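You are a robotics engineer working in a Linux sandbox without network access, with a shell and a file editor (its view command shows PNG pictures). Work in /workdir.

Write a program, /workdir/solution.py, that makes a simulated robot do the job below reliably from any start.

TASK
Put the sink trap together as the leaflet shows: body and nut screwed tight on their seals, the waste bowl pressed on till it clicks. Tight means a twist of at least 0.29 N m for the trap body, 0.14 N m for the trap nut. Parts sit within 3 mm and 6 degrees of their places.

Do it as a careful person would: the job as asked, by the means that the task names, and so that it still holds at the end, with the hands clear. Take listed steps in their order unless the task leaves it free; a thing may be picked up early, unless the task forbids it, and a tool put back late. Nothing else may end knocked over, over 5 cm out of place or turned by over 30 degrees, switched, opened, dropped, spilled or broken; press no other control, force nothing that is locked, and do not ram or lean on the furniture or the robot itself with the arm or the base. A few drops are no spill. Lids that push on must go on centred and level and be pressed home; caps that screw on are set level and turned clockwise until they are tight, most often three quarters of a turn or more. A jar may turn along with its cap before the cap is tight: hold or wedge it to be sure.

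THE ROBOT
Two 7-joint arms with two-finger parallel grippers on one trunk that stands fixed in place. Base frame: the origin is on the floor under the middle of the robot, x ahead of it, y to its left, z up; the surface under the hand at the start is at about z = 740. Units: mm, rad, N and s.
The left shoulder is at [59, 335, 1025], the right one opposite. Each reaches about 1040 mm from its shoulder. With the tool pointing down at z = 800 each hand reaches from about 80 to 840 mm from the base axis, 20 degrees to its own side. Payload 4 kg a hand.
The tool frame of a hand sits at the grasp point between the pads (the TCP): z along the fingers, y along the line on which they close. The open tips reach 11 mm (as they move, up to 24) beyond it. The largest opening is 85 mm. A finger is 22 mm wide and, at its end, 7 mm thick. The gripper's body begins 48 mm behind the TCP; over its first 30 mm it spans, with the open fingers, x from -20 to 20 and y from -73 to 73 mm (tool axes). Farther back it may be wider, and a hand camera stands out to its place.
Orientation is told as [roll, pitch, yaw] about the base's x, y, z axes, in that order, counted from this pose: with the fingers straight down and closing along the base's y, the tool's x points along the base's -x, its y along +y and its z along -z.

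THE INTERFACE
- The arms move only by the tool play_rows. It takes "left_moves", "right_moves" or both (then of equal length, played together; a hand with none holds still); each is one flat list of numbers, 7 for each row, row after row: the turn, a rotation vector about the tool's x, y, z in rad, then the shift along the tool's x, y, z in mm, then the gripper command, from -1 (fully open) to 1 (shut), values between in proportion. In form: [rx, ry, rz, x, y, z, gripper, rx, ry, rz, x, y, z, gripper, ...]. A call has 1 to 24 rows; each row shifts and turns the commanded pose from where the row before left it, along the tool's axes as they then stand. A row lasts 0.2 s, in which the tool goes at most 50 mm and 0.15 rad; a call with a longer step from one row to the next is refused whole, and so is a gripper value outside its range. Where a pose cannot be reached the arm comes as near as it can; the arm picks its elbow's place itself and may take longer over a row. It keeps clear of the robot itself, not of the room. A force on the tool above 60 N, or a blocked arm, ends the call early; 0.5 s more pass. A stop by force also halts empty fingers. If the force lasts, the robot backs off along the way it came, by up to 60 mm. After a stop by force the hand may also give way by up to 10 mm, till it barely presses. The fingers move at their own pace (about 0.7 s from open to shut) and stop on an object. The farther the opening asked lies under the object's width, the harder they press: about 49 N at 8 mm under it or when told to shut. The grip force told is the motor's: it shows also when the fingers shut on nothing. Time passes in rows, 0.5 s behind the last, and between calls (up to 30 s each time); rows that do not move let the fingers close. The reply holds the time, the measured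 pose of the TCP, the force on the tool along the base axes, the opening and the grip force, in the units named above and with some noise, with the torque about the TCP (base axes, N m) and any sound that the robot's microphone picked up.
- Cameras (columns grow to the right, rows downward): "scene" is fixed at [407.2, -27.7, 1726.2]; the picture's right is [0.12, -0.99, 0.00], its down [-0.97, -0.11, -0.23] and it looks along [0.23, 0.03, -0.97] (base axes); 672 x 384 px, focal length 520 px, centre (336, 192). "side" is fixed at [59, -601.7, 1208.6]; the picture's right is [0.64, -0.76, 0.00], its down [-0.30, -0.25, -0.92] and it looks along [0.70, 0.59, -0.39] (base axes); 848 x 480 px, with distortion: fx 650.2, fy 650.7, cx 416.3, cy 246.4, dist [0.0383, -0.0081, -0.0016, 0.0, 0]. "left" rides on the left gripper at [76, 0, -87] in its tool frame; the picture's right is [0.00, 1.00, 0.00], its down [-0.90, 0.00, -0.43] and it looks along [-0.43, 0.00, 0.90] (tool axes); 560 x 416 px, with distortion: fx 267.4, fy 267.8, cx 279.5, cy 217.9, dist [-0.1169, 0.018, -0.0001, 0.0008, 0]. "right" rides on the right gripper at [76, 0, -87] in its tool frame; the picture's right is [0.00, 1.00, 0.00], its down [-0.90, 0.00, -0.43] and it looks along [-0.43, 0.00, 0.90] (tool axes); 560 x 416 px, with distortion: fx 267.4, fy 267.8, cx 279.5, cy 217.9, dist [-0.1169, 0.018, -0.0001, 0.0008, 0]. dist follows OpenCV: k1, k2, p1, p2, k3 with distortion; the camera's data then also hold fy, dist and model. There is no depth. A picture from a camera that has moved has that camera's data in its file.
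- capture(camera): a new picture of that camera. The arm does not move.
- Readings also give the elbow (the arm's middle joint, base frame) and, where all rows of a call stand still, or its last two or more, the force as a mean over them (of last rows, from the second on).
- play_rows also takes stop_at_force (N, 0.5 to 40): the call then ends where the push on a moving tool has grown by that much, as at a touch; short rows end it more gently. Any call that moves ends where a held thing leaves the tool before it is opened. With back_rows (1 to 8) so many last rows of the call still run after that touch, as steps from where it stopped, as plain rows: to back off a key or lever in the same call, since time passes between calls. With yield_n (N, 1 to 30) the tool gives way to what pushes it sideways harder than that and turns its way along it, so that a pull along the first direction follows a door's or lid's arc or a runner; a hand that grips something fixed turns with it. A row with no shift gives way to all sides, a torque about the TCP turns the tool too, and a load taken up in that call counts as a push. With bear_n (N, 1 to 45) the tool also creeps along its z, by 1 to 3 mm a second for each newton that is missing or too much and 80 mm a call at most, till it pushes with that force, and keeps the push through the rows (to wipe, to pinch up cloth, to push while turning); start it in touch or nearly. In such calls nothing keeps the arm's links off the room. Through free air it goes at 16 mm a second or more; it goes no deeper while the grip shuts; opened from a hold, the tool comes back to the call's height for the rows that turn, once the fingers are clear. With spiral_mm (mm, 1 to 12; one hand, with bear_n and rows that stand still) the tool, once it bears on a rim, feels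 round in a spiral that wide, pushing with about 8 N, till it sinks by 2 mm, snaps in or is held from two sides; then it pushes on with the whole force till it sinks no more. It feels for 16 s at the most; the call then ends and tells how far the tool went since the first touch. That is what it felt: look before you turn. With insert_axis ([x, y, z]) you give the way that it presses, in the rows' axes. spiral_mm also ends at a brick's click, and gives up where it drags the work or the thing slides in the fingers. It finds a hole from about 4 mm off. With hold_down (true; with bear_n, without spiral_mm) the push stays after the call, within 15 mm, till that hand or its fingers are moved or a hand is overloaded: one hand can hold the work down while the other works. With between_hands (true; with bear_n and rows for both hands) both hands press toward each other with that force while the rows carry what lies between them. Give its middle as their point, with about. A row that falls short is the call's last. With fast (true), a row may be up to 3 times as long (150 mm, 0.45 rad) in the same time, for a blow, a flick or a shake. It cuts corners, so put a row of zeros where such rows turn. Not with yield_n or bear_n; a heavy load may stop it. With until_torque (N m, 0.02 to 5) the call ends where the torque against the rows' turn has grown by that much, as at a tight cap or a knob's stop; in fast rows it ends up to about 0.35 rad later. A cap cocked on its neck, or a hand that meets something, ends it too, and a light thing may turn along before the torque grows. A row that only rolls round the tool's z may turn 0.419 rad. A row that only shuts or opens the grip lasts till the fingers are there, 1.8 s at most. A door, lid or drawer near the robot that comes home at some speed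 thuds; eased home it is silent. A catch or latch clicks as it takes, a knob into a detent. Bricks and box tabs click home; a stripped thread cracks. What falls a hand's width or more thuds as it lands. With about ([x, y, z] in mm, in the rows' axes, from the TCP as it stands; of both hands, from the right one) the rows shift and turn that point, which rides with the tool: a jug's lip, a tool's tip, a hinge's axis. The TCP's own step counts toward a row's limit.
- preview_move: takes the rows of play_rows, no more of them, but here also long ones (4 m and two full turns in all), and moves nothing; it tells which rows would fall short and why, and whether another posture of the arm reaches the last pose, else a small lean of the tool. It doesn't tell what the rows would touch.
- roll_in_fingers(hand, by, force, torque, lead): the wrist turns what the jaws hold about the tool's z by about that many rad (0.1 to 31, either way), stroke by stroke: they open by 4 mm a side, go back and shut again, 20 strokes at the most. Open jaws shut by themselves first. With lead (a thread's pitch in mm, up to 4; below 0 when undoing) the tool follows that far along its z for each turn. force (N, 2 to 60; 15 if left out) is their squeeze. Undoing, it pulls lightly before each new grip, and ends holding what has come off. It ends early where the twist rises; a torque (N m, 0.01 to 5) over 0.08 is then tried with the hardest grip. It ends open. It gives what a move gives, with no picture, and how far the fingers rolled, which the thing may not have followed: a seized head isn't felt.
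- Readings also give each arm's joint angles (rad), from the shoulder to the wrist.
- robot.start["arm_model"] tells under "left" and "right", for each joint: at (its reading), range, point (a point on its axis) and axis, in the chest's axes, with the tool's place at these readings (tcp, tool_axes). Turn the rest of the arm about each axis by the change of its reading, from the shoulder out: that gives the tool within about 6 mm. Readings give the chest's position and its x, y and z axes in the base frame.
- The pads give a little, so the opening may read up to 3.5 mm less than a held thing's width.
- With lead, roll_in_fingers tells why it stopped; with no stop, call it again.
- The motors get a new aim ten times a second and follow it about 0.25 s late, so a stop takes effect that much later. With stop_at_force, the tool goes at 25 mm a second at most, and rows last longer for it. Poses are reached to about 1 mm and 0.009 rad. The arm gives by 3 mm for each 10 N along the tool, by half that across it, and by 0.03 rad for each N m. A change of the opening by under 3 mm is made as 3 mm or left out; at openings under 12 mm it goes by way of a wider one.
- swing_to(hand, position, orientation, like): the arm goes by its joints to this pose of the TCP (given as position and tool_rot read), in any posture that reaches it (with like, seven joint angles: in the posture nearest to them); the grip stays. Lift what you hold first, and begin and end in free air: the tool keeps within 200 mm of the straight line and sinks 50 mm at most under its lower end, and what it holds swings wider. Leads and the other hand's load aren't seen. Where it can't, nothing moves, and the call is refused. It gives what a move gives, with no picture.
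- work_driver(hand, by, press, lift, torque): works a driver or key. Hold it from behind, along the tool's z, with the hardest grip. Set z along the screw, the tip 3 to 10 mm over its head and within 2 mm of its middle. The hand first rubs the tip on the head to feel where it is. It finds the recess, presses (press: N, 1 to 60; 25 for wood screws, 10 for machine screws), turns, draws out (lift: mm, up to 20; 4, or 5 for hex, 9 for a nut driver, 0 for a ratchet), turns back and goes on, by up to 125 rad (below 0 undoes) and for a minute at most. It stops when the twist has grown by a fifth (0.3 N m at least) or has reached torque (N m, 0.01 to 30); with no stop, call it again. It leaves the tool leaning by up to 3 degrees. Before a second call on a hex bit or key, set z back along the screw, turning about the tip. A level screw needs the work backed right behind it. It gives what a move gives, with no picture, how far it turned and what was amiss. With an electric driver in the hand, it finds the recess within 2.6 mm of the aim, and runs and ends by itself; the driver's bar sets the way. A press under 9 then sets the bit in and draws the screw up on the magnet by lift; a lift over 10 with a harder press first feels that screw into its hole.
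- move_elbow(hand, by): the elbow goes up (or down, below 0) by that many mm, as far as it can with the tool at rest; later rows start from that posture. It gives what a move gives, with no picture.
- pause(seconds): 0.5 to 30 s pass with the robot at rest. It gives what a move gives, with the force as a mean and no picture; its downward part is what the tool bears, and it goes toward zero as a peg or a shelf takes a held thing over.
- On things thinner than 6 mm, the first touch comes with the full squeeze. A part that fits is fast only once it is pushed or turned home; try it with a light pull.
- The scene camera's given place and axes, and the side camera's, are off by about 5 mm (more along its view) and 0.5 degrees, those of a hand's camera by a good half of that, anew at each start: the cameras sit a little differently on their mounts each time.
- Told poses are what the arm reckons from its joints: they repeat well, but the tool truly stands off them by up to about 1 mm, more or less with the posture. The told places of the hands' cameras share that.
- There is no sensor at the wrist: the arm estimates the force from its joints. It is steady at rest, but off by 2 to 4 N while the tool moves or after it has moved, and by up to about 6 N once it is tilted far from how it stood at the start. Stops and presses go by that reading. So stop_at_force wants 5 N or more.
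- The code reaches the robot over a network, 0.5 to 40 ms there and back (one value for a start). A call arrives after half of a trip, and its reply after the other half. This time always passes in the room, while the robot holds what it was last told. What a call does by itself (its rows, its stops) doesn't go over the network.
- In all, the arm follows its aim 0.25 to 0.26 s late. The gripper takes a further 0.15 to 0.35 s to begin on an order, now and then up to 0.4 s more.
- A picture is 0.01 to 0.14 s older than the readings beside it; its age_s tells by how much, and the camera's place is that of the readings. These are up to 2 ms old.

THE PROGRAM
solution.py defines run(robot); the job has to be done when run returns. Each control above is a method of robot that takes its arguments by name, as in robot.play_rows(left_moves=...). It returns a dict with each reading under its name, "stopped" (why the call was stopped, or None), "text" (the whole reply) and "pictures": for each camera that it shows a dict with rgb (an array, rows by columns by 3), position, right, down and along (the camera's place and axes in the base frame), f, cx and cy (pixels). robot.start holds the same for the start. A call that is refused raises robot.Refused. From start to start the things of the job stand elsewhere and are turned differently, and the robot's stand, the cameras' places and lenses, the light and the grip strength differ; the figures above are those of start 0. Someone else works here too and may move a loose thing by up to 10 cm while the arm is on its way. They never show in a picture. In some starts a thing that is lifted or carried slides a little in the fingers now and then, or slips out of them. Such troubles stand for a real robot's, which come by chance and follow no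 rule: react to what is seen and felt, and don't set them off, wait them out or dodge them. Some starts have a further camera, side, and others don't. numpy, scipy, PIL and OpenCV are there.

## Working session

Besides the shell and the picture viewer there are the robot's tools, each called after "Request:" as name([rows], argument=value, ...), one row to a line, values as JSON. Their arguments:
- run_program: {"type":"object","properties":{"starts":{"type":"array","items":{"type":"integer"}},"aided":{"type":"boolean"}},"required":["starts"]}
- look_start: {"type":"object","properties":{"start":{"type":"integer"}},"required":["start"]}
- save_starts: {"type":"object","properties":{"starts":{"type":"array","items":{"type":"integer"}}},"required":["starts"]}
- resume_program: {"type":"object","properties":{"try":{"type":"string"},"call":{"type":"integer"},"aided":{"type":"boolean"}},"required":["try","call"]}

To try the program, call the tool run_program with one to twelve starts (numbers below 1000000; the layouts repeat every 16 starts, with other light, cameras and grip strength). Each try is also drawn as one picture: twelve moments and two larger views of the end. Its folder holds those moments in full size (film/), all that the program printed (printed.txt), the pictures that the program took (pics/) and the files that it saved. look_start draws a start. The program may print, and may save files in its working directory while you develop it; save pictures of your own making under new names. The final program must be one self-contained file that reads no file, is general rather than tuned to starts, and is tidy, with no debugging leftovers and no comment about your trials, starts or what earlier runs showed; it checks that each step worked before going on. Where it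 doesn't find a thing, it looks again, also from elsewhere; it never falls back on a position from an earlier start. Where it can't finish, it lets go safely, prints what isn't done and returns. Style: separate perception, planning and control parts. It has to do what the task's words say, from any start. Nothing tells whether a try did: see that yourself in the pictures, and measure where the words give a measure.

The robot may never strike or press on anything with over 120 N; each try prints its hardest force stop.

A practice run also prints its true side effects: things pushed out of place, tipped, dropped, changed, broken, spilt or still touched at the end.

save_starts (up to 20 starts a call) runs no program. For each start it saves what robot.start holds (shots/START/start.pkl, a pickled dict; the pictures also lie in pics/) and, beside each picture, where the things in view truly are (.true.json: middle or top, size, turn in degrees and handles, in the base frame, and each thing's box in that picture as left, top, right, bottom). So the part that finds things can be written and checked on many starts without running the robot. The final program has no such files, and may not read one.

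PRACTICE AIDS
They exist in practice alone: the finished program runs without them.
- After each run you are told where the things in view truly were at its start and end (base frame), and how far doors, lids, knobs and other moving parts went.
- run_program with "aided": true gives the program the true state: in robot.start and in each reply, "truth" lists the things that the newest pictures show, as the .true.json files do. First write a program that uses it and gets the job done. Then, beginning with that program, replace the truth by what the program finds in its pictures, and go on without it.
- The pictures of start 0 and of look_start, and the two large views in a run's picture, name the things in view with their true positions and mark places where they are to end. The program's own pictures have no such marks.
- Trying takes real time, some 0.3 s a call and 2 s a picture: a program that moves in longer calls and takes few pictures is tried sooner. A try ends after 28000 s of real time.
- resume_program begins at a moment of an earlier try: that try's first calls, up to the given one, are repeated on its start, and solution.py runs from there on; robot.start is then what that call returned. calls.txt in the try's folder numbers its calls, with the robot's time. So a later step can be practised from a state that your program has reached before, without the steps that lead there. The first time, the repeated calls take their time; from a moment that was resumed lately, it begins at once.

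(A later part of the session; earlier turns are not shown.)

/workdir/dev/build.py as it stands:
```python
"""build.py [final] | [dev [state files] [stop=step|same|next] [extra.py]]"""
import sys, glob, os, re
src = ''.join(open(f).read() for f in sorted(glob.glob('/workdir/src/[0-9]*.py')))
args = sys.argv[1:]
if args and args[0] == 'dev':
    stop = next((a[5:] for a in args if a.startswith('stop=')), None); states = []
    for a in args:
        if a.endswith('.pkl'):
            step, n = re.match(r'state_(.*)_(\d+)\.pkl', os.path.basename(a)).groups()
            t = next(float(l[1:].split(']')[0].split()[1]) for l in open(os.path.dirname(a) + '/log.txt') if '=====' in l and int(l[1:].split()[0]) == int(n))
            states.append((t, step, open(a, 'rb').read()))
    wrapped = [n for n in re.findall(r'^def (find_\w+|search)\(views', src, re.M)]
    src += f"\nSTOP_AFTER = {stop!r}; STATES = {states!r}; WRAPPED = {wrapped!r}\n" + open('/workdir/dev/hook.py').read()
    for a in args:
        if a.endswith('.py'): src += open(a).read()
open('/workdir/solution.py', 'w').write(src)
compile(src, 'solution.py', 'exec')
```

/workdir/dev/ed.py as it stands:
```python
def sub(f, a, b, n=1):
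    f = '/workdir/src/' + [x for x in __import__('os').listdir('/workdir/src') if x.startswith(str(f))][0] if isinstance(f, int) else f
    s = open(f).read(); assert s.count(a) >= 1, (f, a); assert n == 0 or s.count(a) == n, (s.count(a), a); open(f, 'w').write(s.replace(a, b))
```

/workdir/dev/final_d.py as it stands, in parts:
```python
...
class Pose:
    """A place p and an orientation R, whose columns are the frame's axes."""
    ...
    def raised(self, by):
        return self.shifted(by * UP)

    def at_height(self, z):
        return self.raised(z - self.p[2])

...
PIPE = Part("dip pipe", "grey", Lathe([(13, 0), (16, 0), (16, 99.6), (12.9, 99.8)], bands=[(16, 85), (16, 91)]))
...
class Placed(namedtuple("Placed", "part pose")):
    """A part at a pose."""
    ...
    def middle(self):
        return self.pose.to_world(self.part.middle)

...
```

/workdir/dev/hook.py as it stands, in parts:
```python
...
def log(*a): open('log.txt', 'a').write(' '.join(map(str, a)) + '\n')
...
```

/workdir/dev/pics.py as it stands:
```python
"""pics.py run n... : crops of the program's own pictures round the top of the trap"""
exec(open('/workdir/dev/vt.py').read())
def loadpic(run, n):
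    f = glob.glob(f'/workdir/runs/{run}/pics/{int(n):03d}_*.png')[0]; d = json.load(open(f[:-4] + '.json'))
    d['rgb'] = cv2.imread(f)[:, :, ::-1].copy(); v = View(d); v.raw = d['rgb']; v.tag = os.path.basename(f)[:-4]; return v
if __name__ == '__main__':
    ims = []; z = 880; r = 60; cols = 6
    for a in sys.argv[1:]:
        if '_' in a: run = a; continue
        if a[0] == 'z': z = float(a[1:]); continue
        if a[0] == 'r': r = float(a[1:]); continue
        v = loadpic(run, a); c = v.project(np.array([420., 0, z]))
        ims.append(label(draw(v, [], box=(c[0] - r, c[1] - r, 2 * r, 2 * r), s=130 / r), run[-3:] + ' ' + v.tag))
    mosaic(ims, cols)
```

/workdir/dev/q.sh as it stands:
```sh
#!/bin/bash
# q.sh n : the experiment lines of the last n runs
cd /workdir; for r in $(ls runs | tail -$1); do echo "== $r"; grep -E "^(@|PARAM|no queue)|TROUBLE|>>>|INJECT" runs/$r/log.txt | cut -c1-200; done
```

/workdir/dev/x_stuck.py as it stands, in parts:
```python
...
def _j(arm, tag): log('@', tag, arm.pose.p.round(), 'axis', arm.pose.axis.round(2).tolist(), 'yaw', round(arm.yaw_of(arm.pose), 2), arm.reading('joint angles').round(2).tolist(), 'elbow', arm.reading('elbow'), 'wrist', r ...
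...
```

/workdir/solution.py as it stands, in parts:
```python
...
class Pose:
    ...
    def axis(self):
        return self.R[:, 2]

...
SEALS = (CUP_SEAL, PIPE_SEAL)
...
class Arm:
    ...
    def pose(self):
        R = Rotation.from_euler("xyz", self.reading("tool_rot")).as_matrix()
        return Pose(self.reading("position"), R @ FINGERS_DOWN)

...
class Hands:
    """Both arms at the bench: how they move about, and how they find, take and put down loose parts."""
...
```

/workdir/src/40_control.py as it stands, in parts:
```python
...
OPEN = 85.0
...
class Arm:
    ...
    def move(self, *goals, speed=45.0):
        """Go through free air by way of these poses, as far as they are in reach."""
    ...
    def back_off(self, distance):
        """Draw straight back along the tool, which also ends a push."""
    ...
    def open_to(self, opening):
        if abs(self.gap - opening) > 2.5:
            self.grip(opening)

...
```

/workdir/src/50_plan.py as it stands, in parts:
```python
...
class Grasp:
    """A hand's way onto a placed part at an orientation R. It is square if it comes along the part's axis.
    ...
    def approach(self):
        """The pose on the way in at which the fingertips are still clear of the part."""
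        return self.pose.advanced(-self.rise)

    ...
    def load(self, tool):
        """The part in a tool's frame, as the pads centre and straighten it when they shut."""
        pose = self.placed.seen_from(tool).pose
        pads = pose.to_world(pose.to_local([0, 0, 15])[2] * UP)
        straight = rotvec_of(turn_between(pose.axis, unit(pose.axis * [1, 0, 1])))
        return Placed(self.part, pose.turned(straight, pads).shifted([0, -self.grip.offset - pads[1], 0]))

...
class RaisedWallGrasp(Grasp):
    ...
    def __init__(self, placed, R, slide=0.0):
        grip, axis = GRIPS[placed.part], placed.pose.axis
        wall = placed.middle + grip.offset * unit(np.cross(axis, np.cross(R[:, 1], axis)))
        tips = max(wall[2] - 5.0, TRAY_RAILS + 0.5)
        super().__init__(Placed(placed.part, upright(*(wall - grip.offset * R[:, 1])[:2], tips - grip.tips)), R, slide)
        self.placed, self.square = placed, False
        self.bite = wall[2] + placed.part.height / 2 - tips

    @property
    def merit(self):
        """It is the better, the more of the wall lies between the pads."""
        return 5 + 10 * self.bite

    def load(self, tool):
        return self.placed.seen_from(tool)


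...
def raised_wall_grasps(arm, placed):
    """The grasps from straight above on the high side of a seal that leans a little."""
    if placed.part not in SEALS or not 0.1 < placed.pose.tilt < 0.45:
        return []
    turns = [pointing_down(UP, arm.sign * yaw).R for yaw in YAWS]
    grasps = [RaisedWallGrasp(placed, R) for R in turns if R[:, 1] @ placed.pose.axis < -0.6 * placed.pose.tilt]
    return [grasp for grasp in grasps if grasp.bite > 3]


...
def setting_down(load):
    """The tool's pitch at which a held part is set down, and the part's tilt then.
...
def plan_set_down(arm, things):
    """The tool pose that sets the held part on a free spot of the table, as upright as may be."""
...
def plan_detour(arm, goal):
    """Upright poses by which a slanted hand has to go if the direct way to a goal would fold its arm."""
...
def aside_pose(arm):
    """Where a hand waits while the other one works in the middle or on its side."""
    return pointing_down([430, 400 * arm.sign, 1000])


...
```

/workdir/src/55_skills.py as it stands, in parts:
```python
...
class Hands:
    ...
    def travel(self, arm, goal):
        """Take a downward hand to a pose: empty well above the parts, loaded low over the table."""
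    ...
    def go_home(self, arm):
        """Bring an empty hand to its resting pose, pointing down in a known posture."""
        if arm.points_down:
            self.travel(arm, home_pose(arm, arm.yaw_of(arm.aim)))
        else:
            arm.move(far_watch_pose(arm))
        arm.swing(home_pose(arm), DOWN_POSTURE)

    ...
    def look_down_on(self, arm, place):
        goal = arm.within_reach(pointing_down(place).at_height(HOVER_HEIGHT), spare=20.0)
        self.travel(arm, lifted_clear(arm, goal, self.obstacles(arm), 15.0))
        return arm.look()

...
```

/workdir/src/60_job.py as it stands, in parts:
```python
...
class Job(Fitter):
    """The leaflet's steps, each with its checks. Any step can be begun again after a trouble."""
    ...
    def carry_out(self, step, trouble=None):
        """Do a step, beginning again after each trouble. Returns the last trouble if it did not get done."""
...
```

```bash
cd /workdir && grep -E "^\[1(2[0-7]|4[2-8]|6[3-9]) " runs/094_start2/moves.txt | cut -c1-260 | sed 's/ j\[.*//'; python3 dev/pics.py 2>/dev/null; ls runs/094_start2/pics | grep png | sed -n 25,45p | tr '\n' ' '
```

```text
[120  228.3] play l n5  [593.3, 176.4, 890.1] [-0.002, 0.0, 0.398] F[-0.1, -0.3, -0.3] T-0.02 g18.0  
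[121  232.4] play l n18 {'stop_at_force': 10.0} [592.7, 176.4, 801.0] [-0.002, 0.0, 0.396] F[0.2, -0.6, 1.2] T0.05 g18.0  
[123  233.2] play l n1  [592.9, 176.4, 801.6] [-0.002, 0.0, 0.396] F[0.2, -0.8, 1.3] T0.05 g18.0  
[124  234.8] play l n5 {'stop_at_force': 7.0} [592.0, 176.2, 777.3] [0.0, 0.002, 0.405] F[-0.1, 0.5, 1.5] T0.01 g18.0  
[125  236.1] play l n1  [592.0, 176.4, 776.9] [0.0, 0.0, 0.405] F[-0.2, 0.3, 1.9] T-0.02 g5.5  
[126  237.6] play l n4  [592.3, 176.1, 794.5] [0.0, 0.0, 0.405] F[0.3, 1.6, -2.1] T-0.16 g0.0 stopped in row 4 (left hand): the held thing left the tool; the commanded pose is now the measured one 
[127  238.8] play l n1  [592.3, 176.1, 794.4] [0.0, 0.0, 0.405] F[0.3, 1.6, -2.1] T-0.16 g18.0  
[142  264.1] play l n18 {'stop_at_force': 10.0} [573.8, 162.5, 799.4] [0.003, 0.0, 1.199] F[0.4, -0.4, 1.4] T0.12 g17.5  
[144  264.9] play l n1  [574.0, 162.4, 801.2] [0.001, 0.0, 1.199] F[-0.7, 0.1, 0.4] T0.08 g17.5  
[145  266.4] play l n5 {'stop_at_force': 7.0} [574.0, 162.2, 776.3] [0.001, 0.0, 1.199] F[0.5, 1.2, 0.9] T0.2 g17.5  
[146  267.8] play l n1  [573.9, 162.2, 776.2] [0.001, 0.0, 1.199] F[0.6, 1.1, 1.0] T0.18 g6.0  
[147  269.2] play l n4  [574.0, 162.3, 793.4] [0.001, 0.0, 1.199] F[-0.7, -1.2, -0.8] T0.04 g0.0 stopped in row 4 (left hand): the held thing left the tool; the commanded pose is now the measured one 
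[148  270.3] play l n1  [574.1, 162.3, 793.4] [0.001, 0.0, 1.199] F[-0.9, -1.3, -0.8] T0.04 g18.0  
[163  298.3] play l n18 {'stop_at_force': 10.0} [570.0, 148.9, 801.7] [-0.002, 0.003, 1.8] F[0.7, 0.7, 0.4] T0.17 g18.0  
[165  299.1] play l n1  [570.2, 147.7, 801.9] [-0.002, 0.003, 1.8] F[-0.6, -0.3, -1.2] T0.1 g18.0  
[166  300.7] play l n5 {'stop_at_force': 7.0} [570.0, 147.8, 776.4] [-0.002, 0.003, 1.8] F[-0.6, 0.4, 0.5] T-0.02 g18.0  
[167  302.0] play l n1  [570.0, 147.8, 776.5] [-0.002, 0.003, 1.8] F[-0.6, 0.4, 0.6] T-0.04 g5.5  
[168  303.3] play l n4  [570.0, 147.6, 793.9] [-0.002, 0.003, 1.8] F[-0.5, 0.4, -2.0] T-0.25 g5.2  
[169  306.5] play l n13  [349.0, 272.2, 792.2] [0.005, 0.124, 1.571] F[-0.2, 0.6, 0.9] T0.17 g3.5  
096_left.png 112_left.png 114_left.png 116_left.png 122_left.png 139_left.png 141_left.png 144_left.png 150_left.png 163_left.png 165_left.png 167_left.png 173_left.png 186_left.png 188_left.png 190_left.png 196_left.png 209_left.png 211_left.png 214_left.png 219_left.png 
```

```bash
cd /workdir && cat > /tmp/e3.py <<'EOF'
exec(open('/workdir/dev/ed.py').read())
sub(50, '''        self.bite = wall[2] + placed.part.height / 2 - tips
''', '''        self.bite = wall[2] - 11 * abs(axis @ R[:, 0]) - tips
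''')
sub(50, '''        """It is the better, the more of the wall lies between the pads."""
        return 5 + 10 * self.bite
''', '''        """It is the better, the farther both corners of a fingertip reach below the wall's middle."""
        return 30 + 10 * self.bite
''')
sub(50, '''if grasp.bite > 3]''', '''if grasp.bite > 0.5]''')
EOF
python3 /tmp/e3.py
cat > dev/x_stuck2.py <<'EOF'

exec_src = None
def _run(robot):
    job = Job(robot); arm, b = job.left, job.bench
    for a in job.rig.arms: a.open_to(OPEN); job.go_home(a)
    job.travel(job.right, aside_pose(job.right))
    g = Grasp(Placed(PIPE, Pose(_P, _R)), _T, -54); arm.grasp = g
    for detour in (plan_detour, lambda *a: []):
        globals()['plan_detour'] = detour
        job.look_down_on(arm, np.array([347., 64, 740])); _j(arm, 'look')
        try:
            job.travel(arm, g.approach.at_height(890)); _j(arm, 'over'); arm.move(g.approach); arm.move(g.pose); _j(arm, 'grasp')
            arm.load = g.load(arm.pose); arm.move(arm.aim.raised(22)); _j(arm, 'lifted')
            goal = plan_set_down(arm, []); log('@ goal', goal.p, goal.axis, setting_down(arm.load), 'detour', len(plan_detour(arm, goal.raised(22))))
            job.travel(arm, goal.raised(22)); _j(arm, 'there'); arm.move(goal); _j(arm, 'down'); arm.load = None
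            arm.back_off(g.rise); _j(arm, 'backed off')
            job.look_down_on(arm, np.array([375., 270, 740])); _j(arm, 'look again')
        except Trouble as t:
            log('@ TROUBLE', type(t), t); _j(arm, 'stuck')
            log('@ result', job.carry_out(job.stand_clear, t)); _j(arm, 'end')
EOF
python3 dev/build.py dev dev/x_stuck.py dev/x_stuck2.py
```

```text
(no output)
```

Request:
run_program(starts=[2], aided=true)

```text
start 2: the program ran to its end; ended at 116 s after 44 calls; force stops 0; side effects: none; picture: runs/095_start2/film.png
truly, at the start (base frame, mm): trap cup middle [598.0, -34.0, 767.0], turned -38.0 degrees; cup seal middle [579.0, 167.0, 754.0], turned -105.0 degrees; dip pipe middle [671.0, 127.0, 794.0], turned -105.0 degrees; pipe seal middle [604.0, 259.0, 755.0], turned -105.0 degrees; waste strainer middle [685.0, -195.0, 752.0], turned -83.0 degrees; waste stopper middle [602.0, -301.0, 760.0], turned -83.0 degrees; trap body middle [689.0, 220.0, 781.0], turned -105.0 degrees; trap nut middle [590.0, -206.0, 755.0], turned -83.0 degrees; waste bowl middle [697.0, -287.0, 765.0], turned -83.0 degrees; parts tray middle [638.0, 200.0, 746.0], turned -105.0 degrees; parts tray middle [644.0, -247.0, 746.0], turned -83.0 degrees
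truly, at the end (base frame, mm): trap cup middle [598.0, -34.0, 767.0], turned -38.0 degrees; cup seal middle [579.0, 167.0, 754.0], turned -105.0 degrees; dip pipe middle [671.0, 127.0, 794.0], turned -105.0 degrees; pipe seal middle [604.0, 259.0, 755.0], turned -105.0 degrees; waste strainer middle [685.0, -195.0, 752.0], turned -83.0 degrees; waste stopper middle [602.0, -301.0, 760.0], turned -83.0 degrees; trap body middle [689.0, 220.0, 781.0], turned -105.0 degrees; trap nut middle [590.0, -206.0, 755.0], turned -83.0 degrees; waste bowl middle [697.0, -287.0, 765.0], turned -83.0 degrees; parts tray middle [638.0, 200.0, 746.0], turned -105.0 degrees; parts tray middle [644.0, -247.0, 746.0], turned -83.0 degrees
```

```bash
cd /workdir && cp dev/final_d.py solution.py; bash dev/q.sh 1; cut -c1-150 runs/095_start2/moves.txt | sed -n 10,60p
```

```text
== 095_start2
@ look [347.  64. 890.] axis [-0.0, 0.0, -1.0] yaw 0.0 [0.19, 0.52, -0.79, 1.91, 0.47, 0.9, 1.94] elbow [ 263.9  298.1 1391. ] wrist 445
@ over [357.  94. 890.] axis [0.01, -0.63, -0.77] yaw 5.11 [0.3, 0.4, 0.22, 2.31, -1.23, 0.83, -1.12] elbow [ 218.   287.2 1411.9] wrist 323
@ grasp [356.  54. 774.] axis [0.01, -0.63, -0.77] yaw 5.11 [0.36, 0.77, 0.14, 2.34, -1.78, 0.77, -0.58] elbow [ 336.   230.1 1326. ] wrist 302
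@ lifted [356.  54. 796.] axis [0.01, -0.63, -0.77] yaw 5.11 [0.36, 0.7, 0.13, 2.34, -1.7, 0.75, -0.68] elbow [ 315.   239.2 1347. ] wrist 304
@ goal [375.  289.1 778.4] [-0.  -0.8 -0.6] (0.9, np.float64(0.053228327417422894)) detour 2
@ there [375. 289. 800.] axis [0.0, -0.78, -0.62] yaw 1.57 [-1.16, 1.13, -0.89, 2.09, 0.0, 0.64, 2.03] elbow [ 203.2  680.  1210.1] wrist 385
@ down [375. 289. 778.] axis [0.0, -0.78, -0.62] yaw 1.57 [-1.15, 1.18, -0.86, 2.08, 0.03, 0.61, 2.05] elbow [ 212.1  686.1 1190.8] wrist 387
@ backed off [375. 339. 818.] axis [0.0, -0.78, -0.62] yaw 1.57 [-1.25, 1.08, -0.89, 2.0, 0.0, 0.82, 2.08] elbow [ 170.   683.1 1227.1] wrist 415
@ look again [374. 270. 890.] axis [-0.0, -0.0, -1.0] yaw 0.0 [-0.68, 0.55, -1.19, 2.12, 0.65, 0.92, 2.24] elbow [ 222.   471.9 1387.1] wrist 382
@ look [346.  64. 890.] axis [-0.0, 0.0, -1.0] yaw -0.0 [0.06, 0.63, -1.03, 1.9, 0.65, 0.99, 1.76] elbow [ 303.1  325.  1367.8] wrist 446
@ over [355.  95. 890.] axis [0.01, -0.63, -0.78] yaw 5.11 [0.13, 0.39, -0.0, 2.31, -1.19, 0.74, -1.16] elbow [ 220.   314.9 1413.8] wrist 322
@ grasp [357.  54. 774.] axis [0.01, -0.63, -0.78] yaw 5.11 [0.19, 0.77, -0.1, 2.33, -1.81, 0.61, -0.52] elbow [ 349.1  279.8 1327.2] wrist 303
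@ lifted [357.  54. 796.] axis [0.01, -0.63, -0.78] yaw 5.11 [0.17, 0.7, -0.12, 2.33, -1.72, 0.58, -0.64] elbow [ 327.9  289.  1347. ] wrist 304
@ goal [375.  289.5 778.2] [-0.  -0.8 -0.6] (0.9, np.float64(0.05688117096026779)) detour 0
@ TROUBLE <class '<run_path>.OutOfReach'> the left hand does not reach where it should
@ stuck [368. 203. 800.] axis [0.35, 0.02, -0.93] yaw 2.92 [1.03, 0.52, 0.59, 2.53, 0.51, -0.16, -0.83] elbow [ 174.1  151.8 1388.9] wrist 252
@ result None
@ end [ 460.  250. 1000.] axis [0.0, 0.0, -1.0] yaw 0.0 [-0.41, 0.4, -0.85, 1.66, 0.32, 1.23, 2.63] elbow [ 205.   401.1 1413.1] wrist 517
[ 11   27.7] play l n4  [356.2, 94.2, 822.6] [-0.365, -0.597, -0.964] F[-0.7, 0.4, 1.3] T0.12 g85.2   j[0.274, 0.607, 0.194, 2.358, -1.499, 0.794, -0.
[ 12   29.1] play l n4  [356.3, 53.8, 773.6] [-0.368, -0.595, -0.958] F[-0.2, 2.5, -0.5] T-0.13 g85.2   j[0.365, 0.771, 0.138, 2.339, -1.782, 0.771, -
[ 13   30.2] play l n3  [356.5, 53.5, 796.0] [-0.366, -0.595, -0.958] F[-2.8, 0.1, -1.7] T-0.01 g85.2   j[0.363, 0.696, 0.133, 2.339, -1.703, 0.749, -
[ 14   33.0] play l n10  [356.6, 53.9, 811.5] [0.003, -0.002, -1.176] F[-0.1, 0.1, 0.4] T0.0 g85.2   j[1.272, 0.668, 0.766, 1.991, -0.677, 0.752, -2.0
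[ 15   37.6] play l n20  [365.5, 171.3, 811.3] [-0.002, 0.0, -2.946] F[-0.1, -0.9, 0.1] T-0.1 g85.2   j[0.66, 0.487, 0.243, 2.171, -0.232, 0.51, -0.43
[ 16   42.1] play l n20  [374.7, 288.9, 811.5] [-0.002, 0.002, 1.574] F[-0.4, 0.4, -0.3] T0.0 g85.2   j[-0.099, 0.468, -0.293, 2.243, 0.291, 0.463, 1.
[ 17   45.2] play l n13  [374.9, 288.6, 800.4] [0.0, 0.899, 1.571] F[-0.8, -0.2, 1.1] T-0.12 g85.2   j[-1.162, 1.126, -0.89, 2.087, 0.0, 0.642, 2.032]
[ 18   46.4] play l n3  [374.8, 289.1, 778.3] [0.0, 0.899, 1.571] F[-1.6, 1.4, 1.2] T0.29 g85.2   j[-1.148, 1.175, -0.855, 2.079, 0.026, 0.607, 2.047]
[ 19   48.1] play l n6  [375.3, 338.8, 818.3] [-0.002, 0.897, 1.571] F[-0.9, -0.4, -1.7] T-0.1 g85.2   j[-1.248, 1.082, -0.888, 1.995, 0.0, 0.82, 2.07
[ 20   51.8] play l n16  [374.6, 312.2, 889.6] [0.003, 0.555, 0.962] F[-1.3, 2.5, -0.8] T0.11 g85.2   j[-0.906, 0.791, -1.007, 1.852, 0.204, 1.148, 2.
[ 21   55.6] play l n16  [374.1, 270.4, 889.8] [-0.002, 0.002, 0.003] F[0.5, 1.0, -0.6] T0.09 g85.2   j[-0.675, 0.55, -1.194, 2.115, 0.654, 0.92, 2.24
[ 23   57.8] play l n8  [346.3, 63.9, 890.1] [0.002, 0.002, -0.003] F[0.5, 2.1, 0.1] T-0.08 g85.2   j[0.056, 0.63, -1.035, 1.902, 0.648, 0.993, 1.761]
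[ 25   62.8] play l n22  [348.4, 71.8, 889.9] [-0.075, -0.159, 1.307] F[0.2, -0.7, 0.5] T0.26 g85.2   j[0.433, 0.478, -0.595, 1.916, 0.539, 0.944, 0.5
[ 26   67.7] play l n22  [353.5, 86.9, 890.2] [-0.25, -0.452, -2.319] F[-0.2, 2.9, 0.2] T0.16 g85.2   j[0.387, 0.625, -0.056, 1.665, -0.316, 1.26, -1.
[ 27   72.6] play l n22  [355.4, 94.8, 890.2] [-0.36, -0.595, -0.968] F[-1.1, 0.0, -0.5] T-0.01 g85.2   j[0.127, 0.391, -0.002, 2.306, -1.187, 0.74, -
[ 28   74.0] play l n4  [355.3, 93.7, 822.2] [-0.373, -0.602, -0.957] F[-1.2, 0.4, 0.6] T0.16 g85.2   j[0.068, 0.614, -0.075, 2.356, -1.491, 0.648, -0
[ 29   75.3] play l n4  [356.8, 53.7, 773.8] [-0.363, -0.593, -0.964] F[-1.3, 1.7, -0.8] T0.15 g85.2   j[0.19, 0.771, -0.101, 2.33, -1.813, 0.606, -0.
[ 30   76.4] play l n3  [357.2, 54.1, 796.0] [-0.361, -0.593, -0.962] F[-1.3, 0.3, -2.0] T-0.04 g85.2   j[0.173, 0.702, -0.122, 2.33, -1.717, 0.583, -
[ 31   81.1] play l n20  [361.2, 106.0, 800.1] [-0.249, -0.277, -1.836] F[-0.7, 0.8, -0.7] T-0.2 g85.2   j[0.496, 0.672, 0.15, 1.911, -0.515, 0.869, -
[ 32   85.1] play l n20  [368.2, 203.3, 799.5] [-0.112, 0.346, 2.885] F[0.9, -1.7, 0.5] T-0.01 g85.2  left hand out of reach, approached as far as the
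[ 33   86.0] play l n2  [369.0, 202.5, 810.2] [-0.112, 0.346, 2.885] F[2.0, -0.2, -1.6] T-0.06 g85.2   j[1.03, 0.469, 0.579, 2.519, 0.518, -0.096, -0.
[ 34   92.4] play l n13  [369.6, 207.4, 812.3] [-0.101, 0.373, 2.819] F[-1.2, -1.3, -0.9] T0.0 g85.2  left hand out of reach, approached as far as the
[ 35   93.7] play l n1  [369.7, 207.4, 812.2] [-0.101, 0.374, 2.81] F[0.4, -1.5, -0.7] T0.02 g54.5   j[-0.199, 0.7, -1.047, 2.529, -1.358, -0.813, 1.1
[ 36   95.4] play l n6  [345.5, 208.9, 870.1] [-0.101, 0.375, 2.81] F[1.6, -0.3, -1.8] T0.14 g54.5   j[-0.387, 0.442, -1.255, 2.508, -1.744, -0.679, 1
[ 37   96.4] play l n2  [342.6, 208.8, 878.1] [-0.101, 0.375, 2.808] F[1.2, -1.2, -0.8] T-0.08 g54.5   j[-0.435, 0.41, -1.3, 2.499, -1.81, -0.668, 1.5
[ 38   97.5] play l n3  [342.5, 209.3, 889.5] [-0.101, 0.373, 2.81] F[1.8, -1.8, -0.3] T0.04 g54.5   j[-0.515, 0.38, -1.372, 2.478, -1.899, -0.667, 1.
[ 39   98.4] play r n2  [430.1, -399.8, 1007.7] [0.0, 0.0, 0.0] F[0.7, -1.0, -1.5] T0.05 g85.2   j[-0.932, 0.353, -0.995, 1.731, 0.312, 1.227, 3.0]
[ 40   99.4] play r n2  [429.9, -400.2, 999.5] [0.0, 0.0, 0.0] F[2.1, 0.1, -0.4] T-0.01 g85.2   j[-0.965, 0.391, -1.061, 1.749, 0.361, 1.216, 2.951]
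[ 41  102.0] play l n10  [459.6, 250.6, 1000.5] [0.0, 0.003, 2.85] F[0.2, 0.0, -2.1] T-0.17 g54.5   j[-0.641, 0.768, -1.539, 1.656, -2.368, -1.485, 2.
[ 42  112.7] swin l n0  [460.3, 250.2, 999.9] [0.0, 0.0, 0.0] F[-0.4, -0.5, -0.1] T0.07 g54.5   j[-0.41, 0.405, -0.853, 1.655, 0.321, 1.229, 2.628]
[ 43  114.4] play r n6  [460.2, -250.1, 999.5] [-0.002, 0.002, 0.0] F[0.6, 0.1, -2.8] T-0.15 g85.2   j[-0.49, 0.459, -1.004, 1.653, 0.405, 1.257, 2.54
[ 44  115.5] swin r n0  [459.7, -249.8, 1000.0] [0.0, 0.002, 0.0] F[1.1, -0.1, -1.2] T0.08 g85.2   j[-0.415, 0.407, -0.862, 1.656, 0.325, 1.23, 2.625]
```

```bash
cd /workdir && python3 dev/build.py && python3 dev/lint.py; cp solution.py dev/final_e.py; cat > dev/x_det.py <<'EOF'

_pd = plan_detour
def plan_detour(arm, goal):
    r = _pd(arm, goal)
    if r: log('@ detour', arm.side, arm.aim.p, arm.aim.axis.round(2).tolist(), '->', goal.p, goal.axis.round(2).tolist(), arm.load and arm.load.part.name)
    return r
_co = Hands.close_on
def close_on(self, arm):
    g = arm.grasp
    try: _co(self, arm)
    finally:
        if g.part in SEALS or not g.square:
            log('@   shut', g.part.name, type(g).__name__[:6], 'sq' if g.square else 'ns', 'wall' if g.by_wall else '', 'tilt', round(np.degrees(g.placed.pose.tilt)), 'hand', round(np.degrees(np.pi - g.pose.tilt)), 'bite', round(getattr(g, 'bite', 0), 1), 'tips', round(arm.fingertips, 1), 'gap', arm.gap)
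Hands.close_on = close_on
EOF
python3 dev/build.py dev dev/x_drop.py dev/x_det.py
```

```text
unused __matmul__
2323 lines
[] []
```

Request:
run_program(starts=[1,3,6,8,10,12], aided=true)

```text
start 1: the program ran to its end; ended at 1173 s after 688 calls; force stops 0; side effects: none; picture: runs/096_start1/film.png
truly, at the start (base frame, mm): trap cup middle [539.0, -64.0, 767.0], turned 4.0 degrees; cup seal middle [553.0, 78.0, 754.0], turned -86.0 degrees; dip pipe middle [654.0, 70.0, 794.0], turned -86.0 degrees; pipe seal middle [547.0, 173.0, 755.0], turned -86.0 degrees; waste strainer middle [633.0, -284.0, 752.0], turned -93.0 degrees; waste stopper middle [532.0, -372.0, 760.0], turned -93.0 degrees; trap body middle [639.0, 164.0, 781.0], turned -86.0 degrees; trap nut middle [537.0, -276.0, 755.0], turned -93.0 degrees; waste bowl middle [628.0, -376.0, 765.0], turned -93.0 degrees; parts tray middle [583.0, -327.0, 746.0], turned -93.0 degrees; parts tray middle [598.0, 129.0, 746.0], turned -86.0 degrees; leaflet middle [835.0, -124.0, 873.0], turned -86.0 degrees
truly, at the end (base frame, mm): trap cup middle [422.0, 3.0, 767.0], turned -29.0 degrees; cup seal middle [422.0, 2.0, 779.0], turned 64.0 degrees; dip pipe middle [422.0, 4.0, 861.0], turned -95.0 degrees; pipe seal middle [423.0, 4.0, 858.0], turned -96.0 degrees; waste strainer middle [423.0, 4.0, 932.0], turned -109.0 degrees; waste stopper middle [424.0, 5.0, 942.0], turned -105.0 degrees; trap body middle [420.0, -10.0, 818.0], turned -97.0 degrees; trap nut middle [422.0, 3.0, 854.0], turned -118.0 degrees; waste bowl middle [422.0, 4.0, 916.0], turned -93.0 degrees; parts tray middle [583.0, -327.0, 746.0], turned -93.0 degrees; parts tray middle [598.0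, 129.0, 746.0], turned -86.0 degrees; leaflet middle [835.0, -124.0, 873.0], turned -86.0 degrees
set out cup: the trap cup was let go
fit cup seal: the cup seal was let go
The trap body is tight: 0.56 N m.
fit nut: the trap nut was let go
The trap nut is tight: 0.55 N m.
fit strainer: the waste strainer was let go
fit stopper: the waste stopper was let go
The trap is put together.

start 3: the program ran to its end; ended at 1251 s after 716 calls; force stops 0; side effects: none; picture: runs/096_start3/film.png
truly, at the start (base frame, mm): trap cup middle [625.0, 40.0, 767.0], turned 70.0 degrees; cup seal middle [587.0, 227.0, 754.0], turned -90.0 degrees; dip pipe middle [687.0, 213.0, 794.0], turned -90.0 degrees; pipe seal middle [587.0, 323.0, 755.0], turned -90.0 degrees; waste strainer middle [683.0, -129.0, 752.0], turned -90.0 degrees; waste stopper middle [587.0, -223.0, 760.0], turned -90.0 degrees; trap body middle [679.0, 308.0, 781.0], turned -90.0 degrees; trap nut middle [587.0, -127.0, 755.0], turned -90.0 degrees; waste bowl middle [683.0, -221.0, 765.0], turned -90.0 degrees; parts tray middle [635.0, -175.0, 746.0], turned -90.0 degrees; parts tray middle [635.0, 275.0, 746.0], turned -90.0 degrees; leaflet middle [889.0, -25.0, 873.0], turned -78.0 degrees
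truly, at the end (base frame, mm): trap cup middle [417.0, 0.0, 767.0], turned 74.0 degrees; cup seal middle [417.0, 0.0, 779.0], turned -88.0 degrees; dip pipe middle [417.0, 0.0, 861.0], turned 168.0 degrees; pipe seal middle [417.0, 0.0, 858.0], turned 90.0 degrees; waste strainer middle [416.0, 0.0, 932.0], turned -92.0 degrees; waste stopper middle [417.0, 1.0, 942.0], turned -90.0 degrees; trap body middle [418.0, -13.0, 818.0], turned -88.0 degrees; trap nut middle [417.0, 0.0, 854.0], turned -108.0 degrees; waste bowl middle [417.0, 0.0, 916.0], turned -97.0 degrees; parts tray middle [643.0, 275.0, 746.0], turned -90.0 degrees; parts tray middle [635.0, -173.0, 746.0], turned -90.0 degrees
set out cup: the cup did not show clearly from all sides
The trap body is tight: 0.71 N m.
fit pipe: the dip pipe does not sit in the fingers as it should
fit pipe seal: the pipe seal was let go
The trap nut is tight: 0.47 N m.
fit strainer: the waste strainer was let go
fit stopper: the waste stopper was let go
The trap is put together.

start 6: the program ran to its end; ended at 1352 s after 763 calls; force stops 0; side effects: none; picture: runs/096_start6/film.png
truly, at the start (base frame, mm): trap cup middle [566.0, -140.0, 767.0], turned -15.0 degrees; cup seal middle [618.0, 75.0, 754.0], turned -78.0 degrees; dip pipe middle [719.0, 83.0, 794.0], turned -78.0 degrees; pipe seal middle [597.0, 169.0, 755.0], turned -78.0 degrees; waste strainer middle [687.0, -304.0, 752.0], turned -81.0 degrees; waste stopper middle [607.0, -412.0, 760.0], turned -81.0 degrees; trap body middle [690.0, 173.0, 781.0], turned -78.0 degrees; trap nut middle [592.0, -317.0, 755.0], turned -81.0 degrees; waste bowl middle [701.0, -395.0, 765.0], turned -81.0 degrees; parts tray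 middle [647.0, -357.0, 746.0], turned -81.0 degrees; parts tray middle [654.0, 132.0, 746.0], turned -78.0 degrees; leaflet middle [911.0, -158.0, 873.0], turned -87.0 degrees
truly, at the end (base frame, mm): trap cup middle [420.0, 4.0, 767.0], turned 44.0 degrees; cup seal middle [421.0, 4.0, 779.0], turned 1.0 degrees; dip pipe middle [420.0, 4.0, 861.0], turned -86.0 degrees; pipe seal middle [420.0, 4.0, 858.0], turned -84.0 degrees; waste strainer middle [420.0, 4.0, 932.0], turned -77.0 degrees; waste stopper middle [420.0, 5.0, 942.0], turned -79.0 degrees; trap body middle [419.0, -9.0, 818.0], turned -93.0 degrees; trap nut middle [420.0, 4.0, 854.0], turned -75.0 degrees; waste bowl middle [420.0, 4.0, 916.0], turned -71.0 degrees; parts tray middle [647.0, -356.0, 746.0], turned -81.0 degrees; parts tray middle [654.0, 132.0, 746.0], turned -78.0 degrees
set out cup: the trap cup was let go
fit cup seal: the cup seal was let go
fit body: the trap body was let go
fit body: the trap body slipped out of the fingers
The trap body is tight: 0.53 N m.
fit nut: the trap nut was let go
The trap nut is tight: 0.45 N m.
fit bowl: the waste bowl was let go
fit strainer: the waste strainer was let go
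fit stopper: the waste stopper was let go
The trap is put together.

start 8: the program ran to its end; ended at 1368 s after 967 calls; force stops 0; side effects: none; picture: runs/096_start8/film.png
truly, at the start (base frame, mm): trap cup middle [632.0, -28.0, 767.0], turned -149.0 degrees; cup seal middle [571.0, 191.0, 754.0], turned -109.0 degrees; dip pipe middle [661.0, 145.0, 794.0], turned -109.0 degrees; pipe seal middle [602.0, 282.0, 755.0], turned -109.0 degrees; waste strainer middle [678.0, -195.0, 752.0], turned -85.0 degrees; waste stopper middle [590.0, -297.0, 760.0], turned -85.0 degrees; trap body middle [684.0, 237.0, 781.0], turned -109.0 degrees; trap nut middle [583.0, -201.0, 755.0], turned -85.0 degrees; waste bowl middle [686.0, -287.0, 765.0], turned -85.0 degrees; parts tray middle [632.0, 221.0, 746.0], turned -109.0 degrees; parts tray middle [634.0, -245.0, 746.0], turned -85.0 degrees
truly, at the end (base frame, mm): trap cup middle [420.0, 26.0, 767.0], turned -124.0 degrees; cup seal middle [421.0, 27.0, 779.0], turned -79.0 degrees; dip pipe middle [420.0, 25.0, 861.0], turned -107.0 degrees; pipe seal middle [420.0, 25.0, 858.0], turned -41.0 degrees; waste strainer middle [678.0, -195.0, 752.0], turned -85.0 degrees; waste stopper middle [590.0, -297.0, 760.0], turned -85.0 degrees; trap body middle [422.0, 13.0, 818.0], turned -83.0 degrees; trap nut middle [583.0, -201.0, 755.0], turned -85.0 degrees; waste bowl middle [686.0, -287.0, 765.0], turned -85.0 degrees; parts tray middle [632.0, 221.0, 746.0], turned -109.0 degrees; parts tray middle [634.0, -245.0, 746.0], turned -85.0 degrees
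set out cup: the trap cup was let go
The trap body is tight: 0.46 N m.
fit pipe: the dip pipe is not in its place
fit pipe: the dip pipe is not in its place
fit pipe: the dip pipe is not in its place
fit pipe seal: the pipe seal was let go
fit pipe seal: the pipe seal does not sit on the trap as it should
fit pipe seal: the jaws did not shut on the pipe seal as they should
fit pipe seal: the pipe seal does not go down to its seat
fit pipe seal: the pipe seal does not go down to its seat
fit pipe seal: the pipe seal does not go down to its seat
fit pipe seal: the pipe seal does not go down to its seat
fit pipe seal: the pipe seal does not go down to its seat
Not done: fit pipe seal, fit nut, fit bowl, fit strainer, fit stopper, stand clear

start 10: the program ran to its end; ended at 1665 s after 936 calls; force stops 0; side effects: none; picture: runs/096_start10/film.png
truly, at the start (base frame, mm): trap cup middle [583.0, 48.0, 767.0], turned 84.0 degrees; cup seal middle [600.0, 188.0, 754.0], turned -98.0 degrees; dip pipe middle [697.0, 161.0, 794.0], turned -98.0 degrees; pipe seal middle [614.0, 283.0, 755.0], turned -98.0 degrees; waste strainer middle [682.0, -200.0, 752.0], turned -84.0 degrees; waste stopper middle [597.0, -304.0, 760.0], turned -84.0 degrees; trap body middle [703.0, 255.0, 781.0], turned -98.0 degrees; trap nut middle [587.0, -208.0, 755.0], turned -84.0 degrees; waste bowl middle [692.0, -291.0, 765.0], turned -84.0 degrees; parts tray middle [640.0, -251.0, 746.0], turned -84.0 degrees; parts tray middle [655.0, 229.0, 746.0], turned -98.0 degrees
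truly, at the end (base frame, mm): trap cup middle [419.0, 0.0, 767.0], turned 104.0 degrees; cup seal middle [419.0, 1.0, 779.0], turned -108.0 degrees; dip pipe middle [419.0, 0.0, 861.0], turned 60.0 degrees; pipe seal middle [419.0, 0.0, 858.0], turned -113.0 degrees; waste strainer middle [418.0, 1.0, 932.0], turned -95.0 degrees; waste stopper middle [419.0, 2.0, 942.0], turned 113.0 degrees; trap body middle [419.0, -13.0, 818.0], turned -89.0 degrees; trap nut middle [419.0, 0.0, 854.0], turned -85.0 degrees; waste bowl middle [419.0, 0.0, 916.0], turned 142.0 degrees; parts tray middle [640.0, -250.0, 746.0], turned -84.0 degrees; parts tray middle [655.0, 229.0, 746.0], turned -98.0 degrees
set out cup: the trap cup was let go
fit body: the trap body was let go
The trap body is tight: 0.61 N m.
fit pipe: the dip pipe was let go
fit pipe seal: the pipe seal was let go
fit pipe seal: the pipe seal was let go
fit nut: the trap nut was let go
The trap nut is tight: 0.36 N m.
fit bowl: the waste bowl was let go
fit strainer: the waste strainer is no longer where it was
fit stopper: the waste stopper was let go
fit stopper: the fingers met something on their way round the waste stopper
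The trap is put together.

start 12: the program ran to its end; ended at 1346 s after 765 calls; force stops 0; side effects: none; picture: runs/096_start12/film.png
truly, at the start (base frame, mm): trap cup middle [613.0, 18.0, 767.0], turned 59.0 degrees; cup seal middle [576.0, 193.0, 754.0], turned -109.0 degrees; dip pipe middle [666.0, 147.0, 794.0], turned -109.0 degrees; pipe seal middle [608.0, 284.0, 755.0], turned -109.0 degrees; waste strainer middle [694.0, -211.0, 752.0], turned -103.0 degrees; waste stopper middle [579.0, -281.0, 760.0], turned -103.0 degrees; trap body middle [690.0, 238.0, 781.0], turned -109.0 degrees; trap nut middle [600.0, -188.0, 755.0], turned -103.0 degrees; waste bowl middle [673.0, -301.0, 765.0], turned -103.0 degrees; parts tray middle [638.0, 222.0, 746.0], turned -109.0 degrees; parts tray middle [637.0, -245.0, 746.0], turned -103.0 degrees; leaflet middle [892.0, 92.0, 873.0], turned -87.0 degrees
truly, at the end (base frame, mm): trap cup middle [420.0, -3.0, 767.0], turned 7.0 degrees; cup seal middle [420.0, -4.0, 779.0], turned -175.0 degrees; dip pipe middle [419.0, -3.0, 861.0], turned -108.0 degrees; pipe seal middle [420.0, -3.0, 858.0], turned -110.0 degrees; waste strainer middle [420.0, -2.0, 932.0], turned -98.0 degrees; waste stopper middle [420.0, -2.0, 944.0], turned -102.0 degrees; trap body middle [420.0, -16.0, 818.0], turned -90.0 degrees; trap nut middle [420.0, -3.0, 854.0], turned -102.0 degrees; waste bowl middle [419.0, -3.0, 916.0], turned -103.0 degrees; parts tray middle [637.0, -245.0, 746.0], turned -103.0 degrees; parts tray middle [638.0, 222.0, 746.0], turned -109.0 degrees
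set out cup: the trap cup was let go
fit cup seal: the cup seal was let go
fit body: the trap body was let go
fit body: the trap body was let go
fit body: the trap is not where it was
The trap body is tight: 0.57 N m.
fit nut: the trap nut was let go
The trap nut is tight: 0.42 N m.
fit strainer: the waste strainer was let go
The trap is put together.
```

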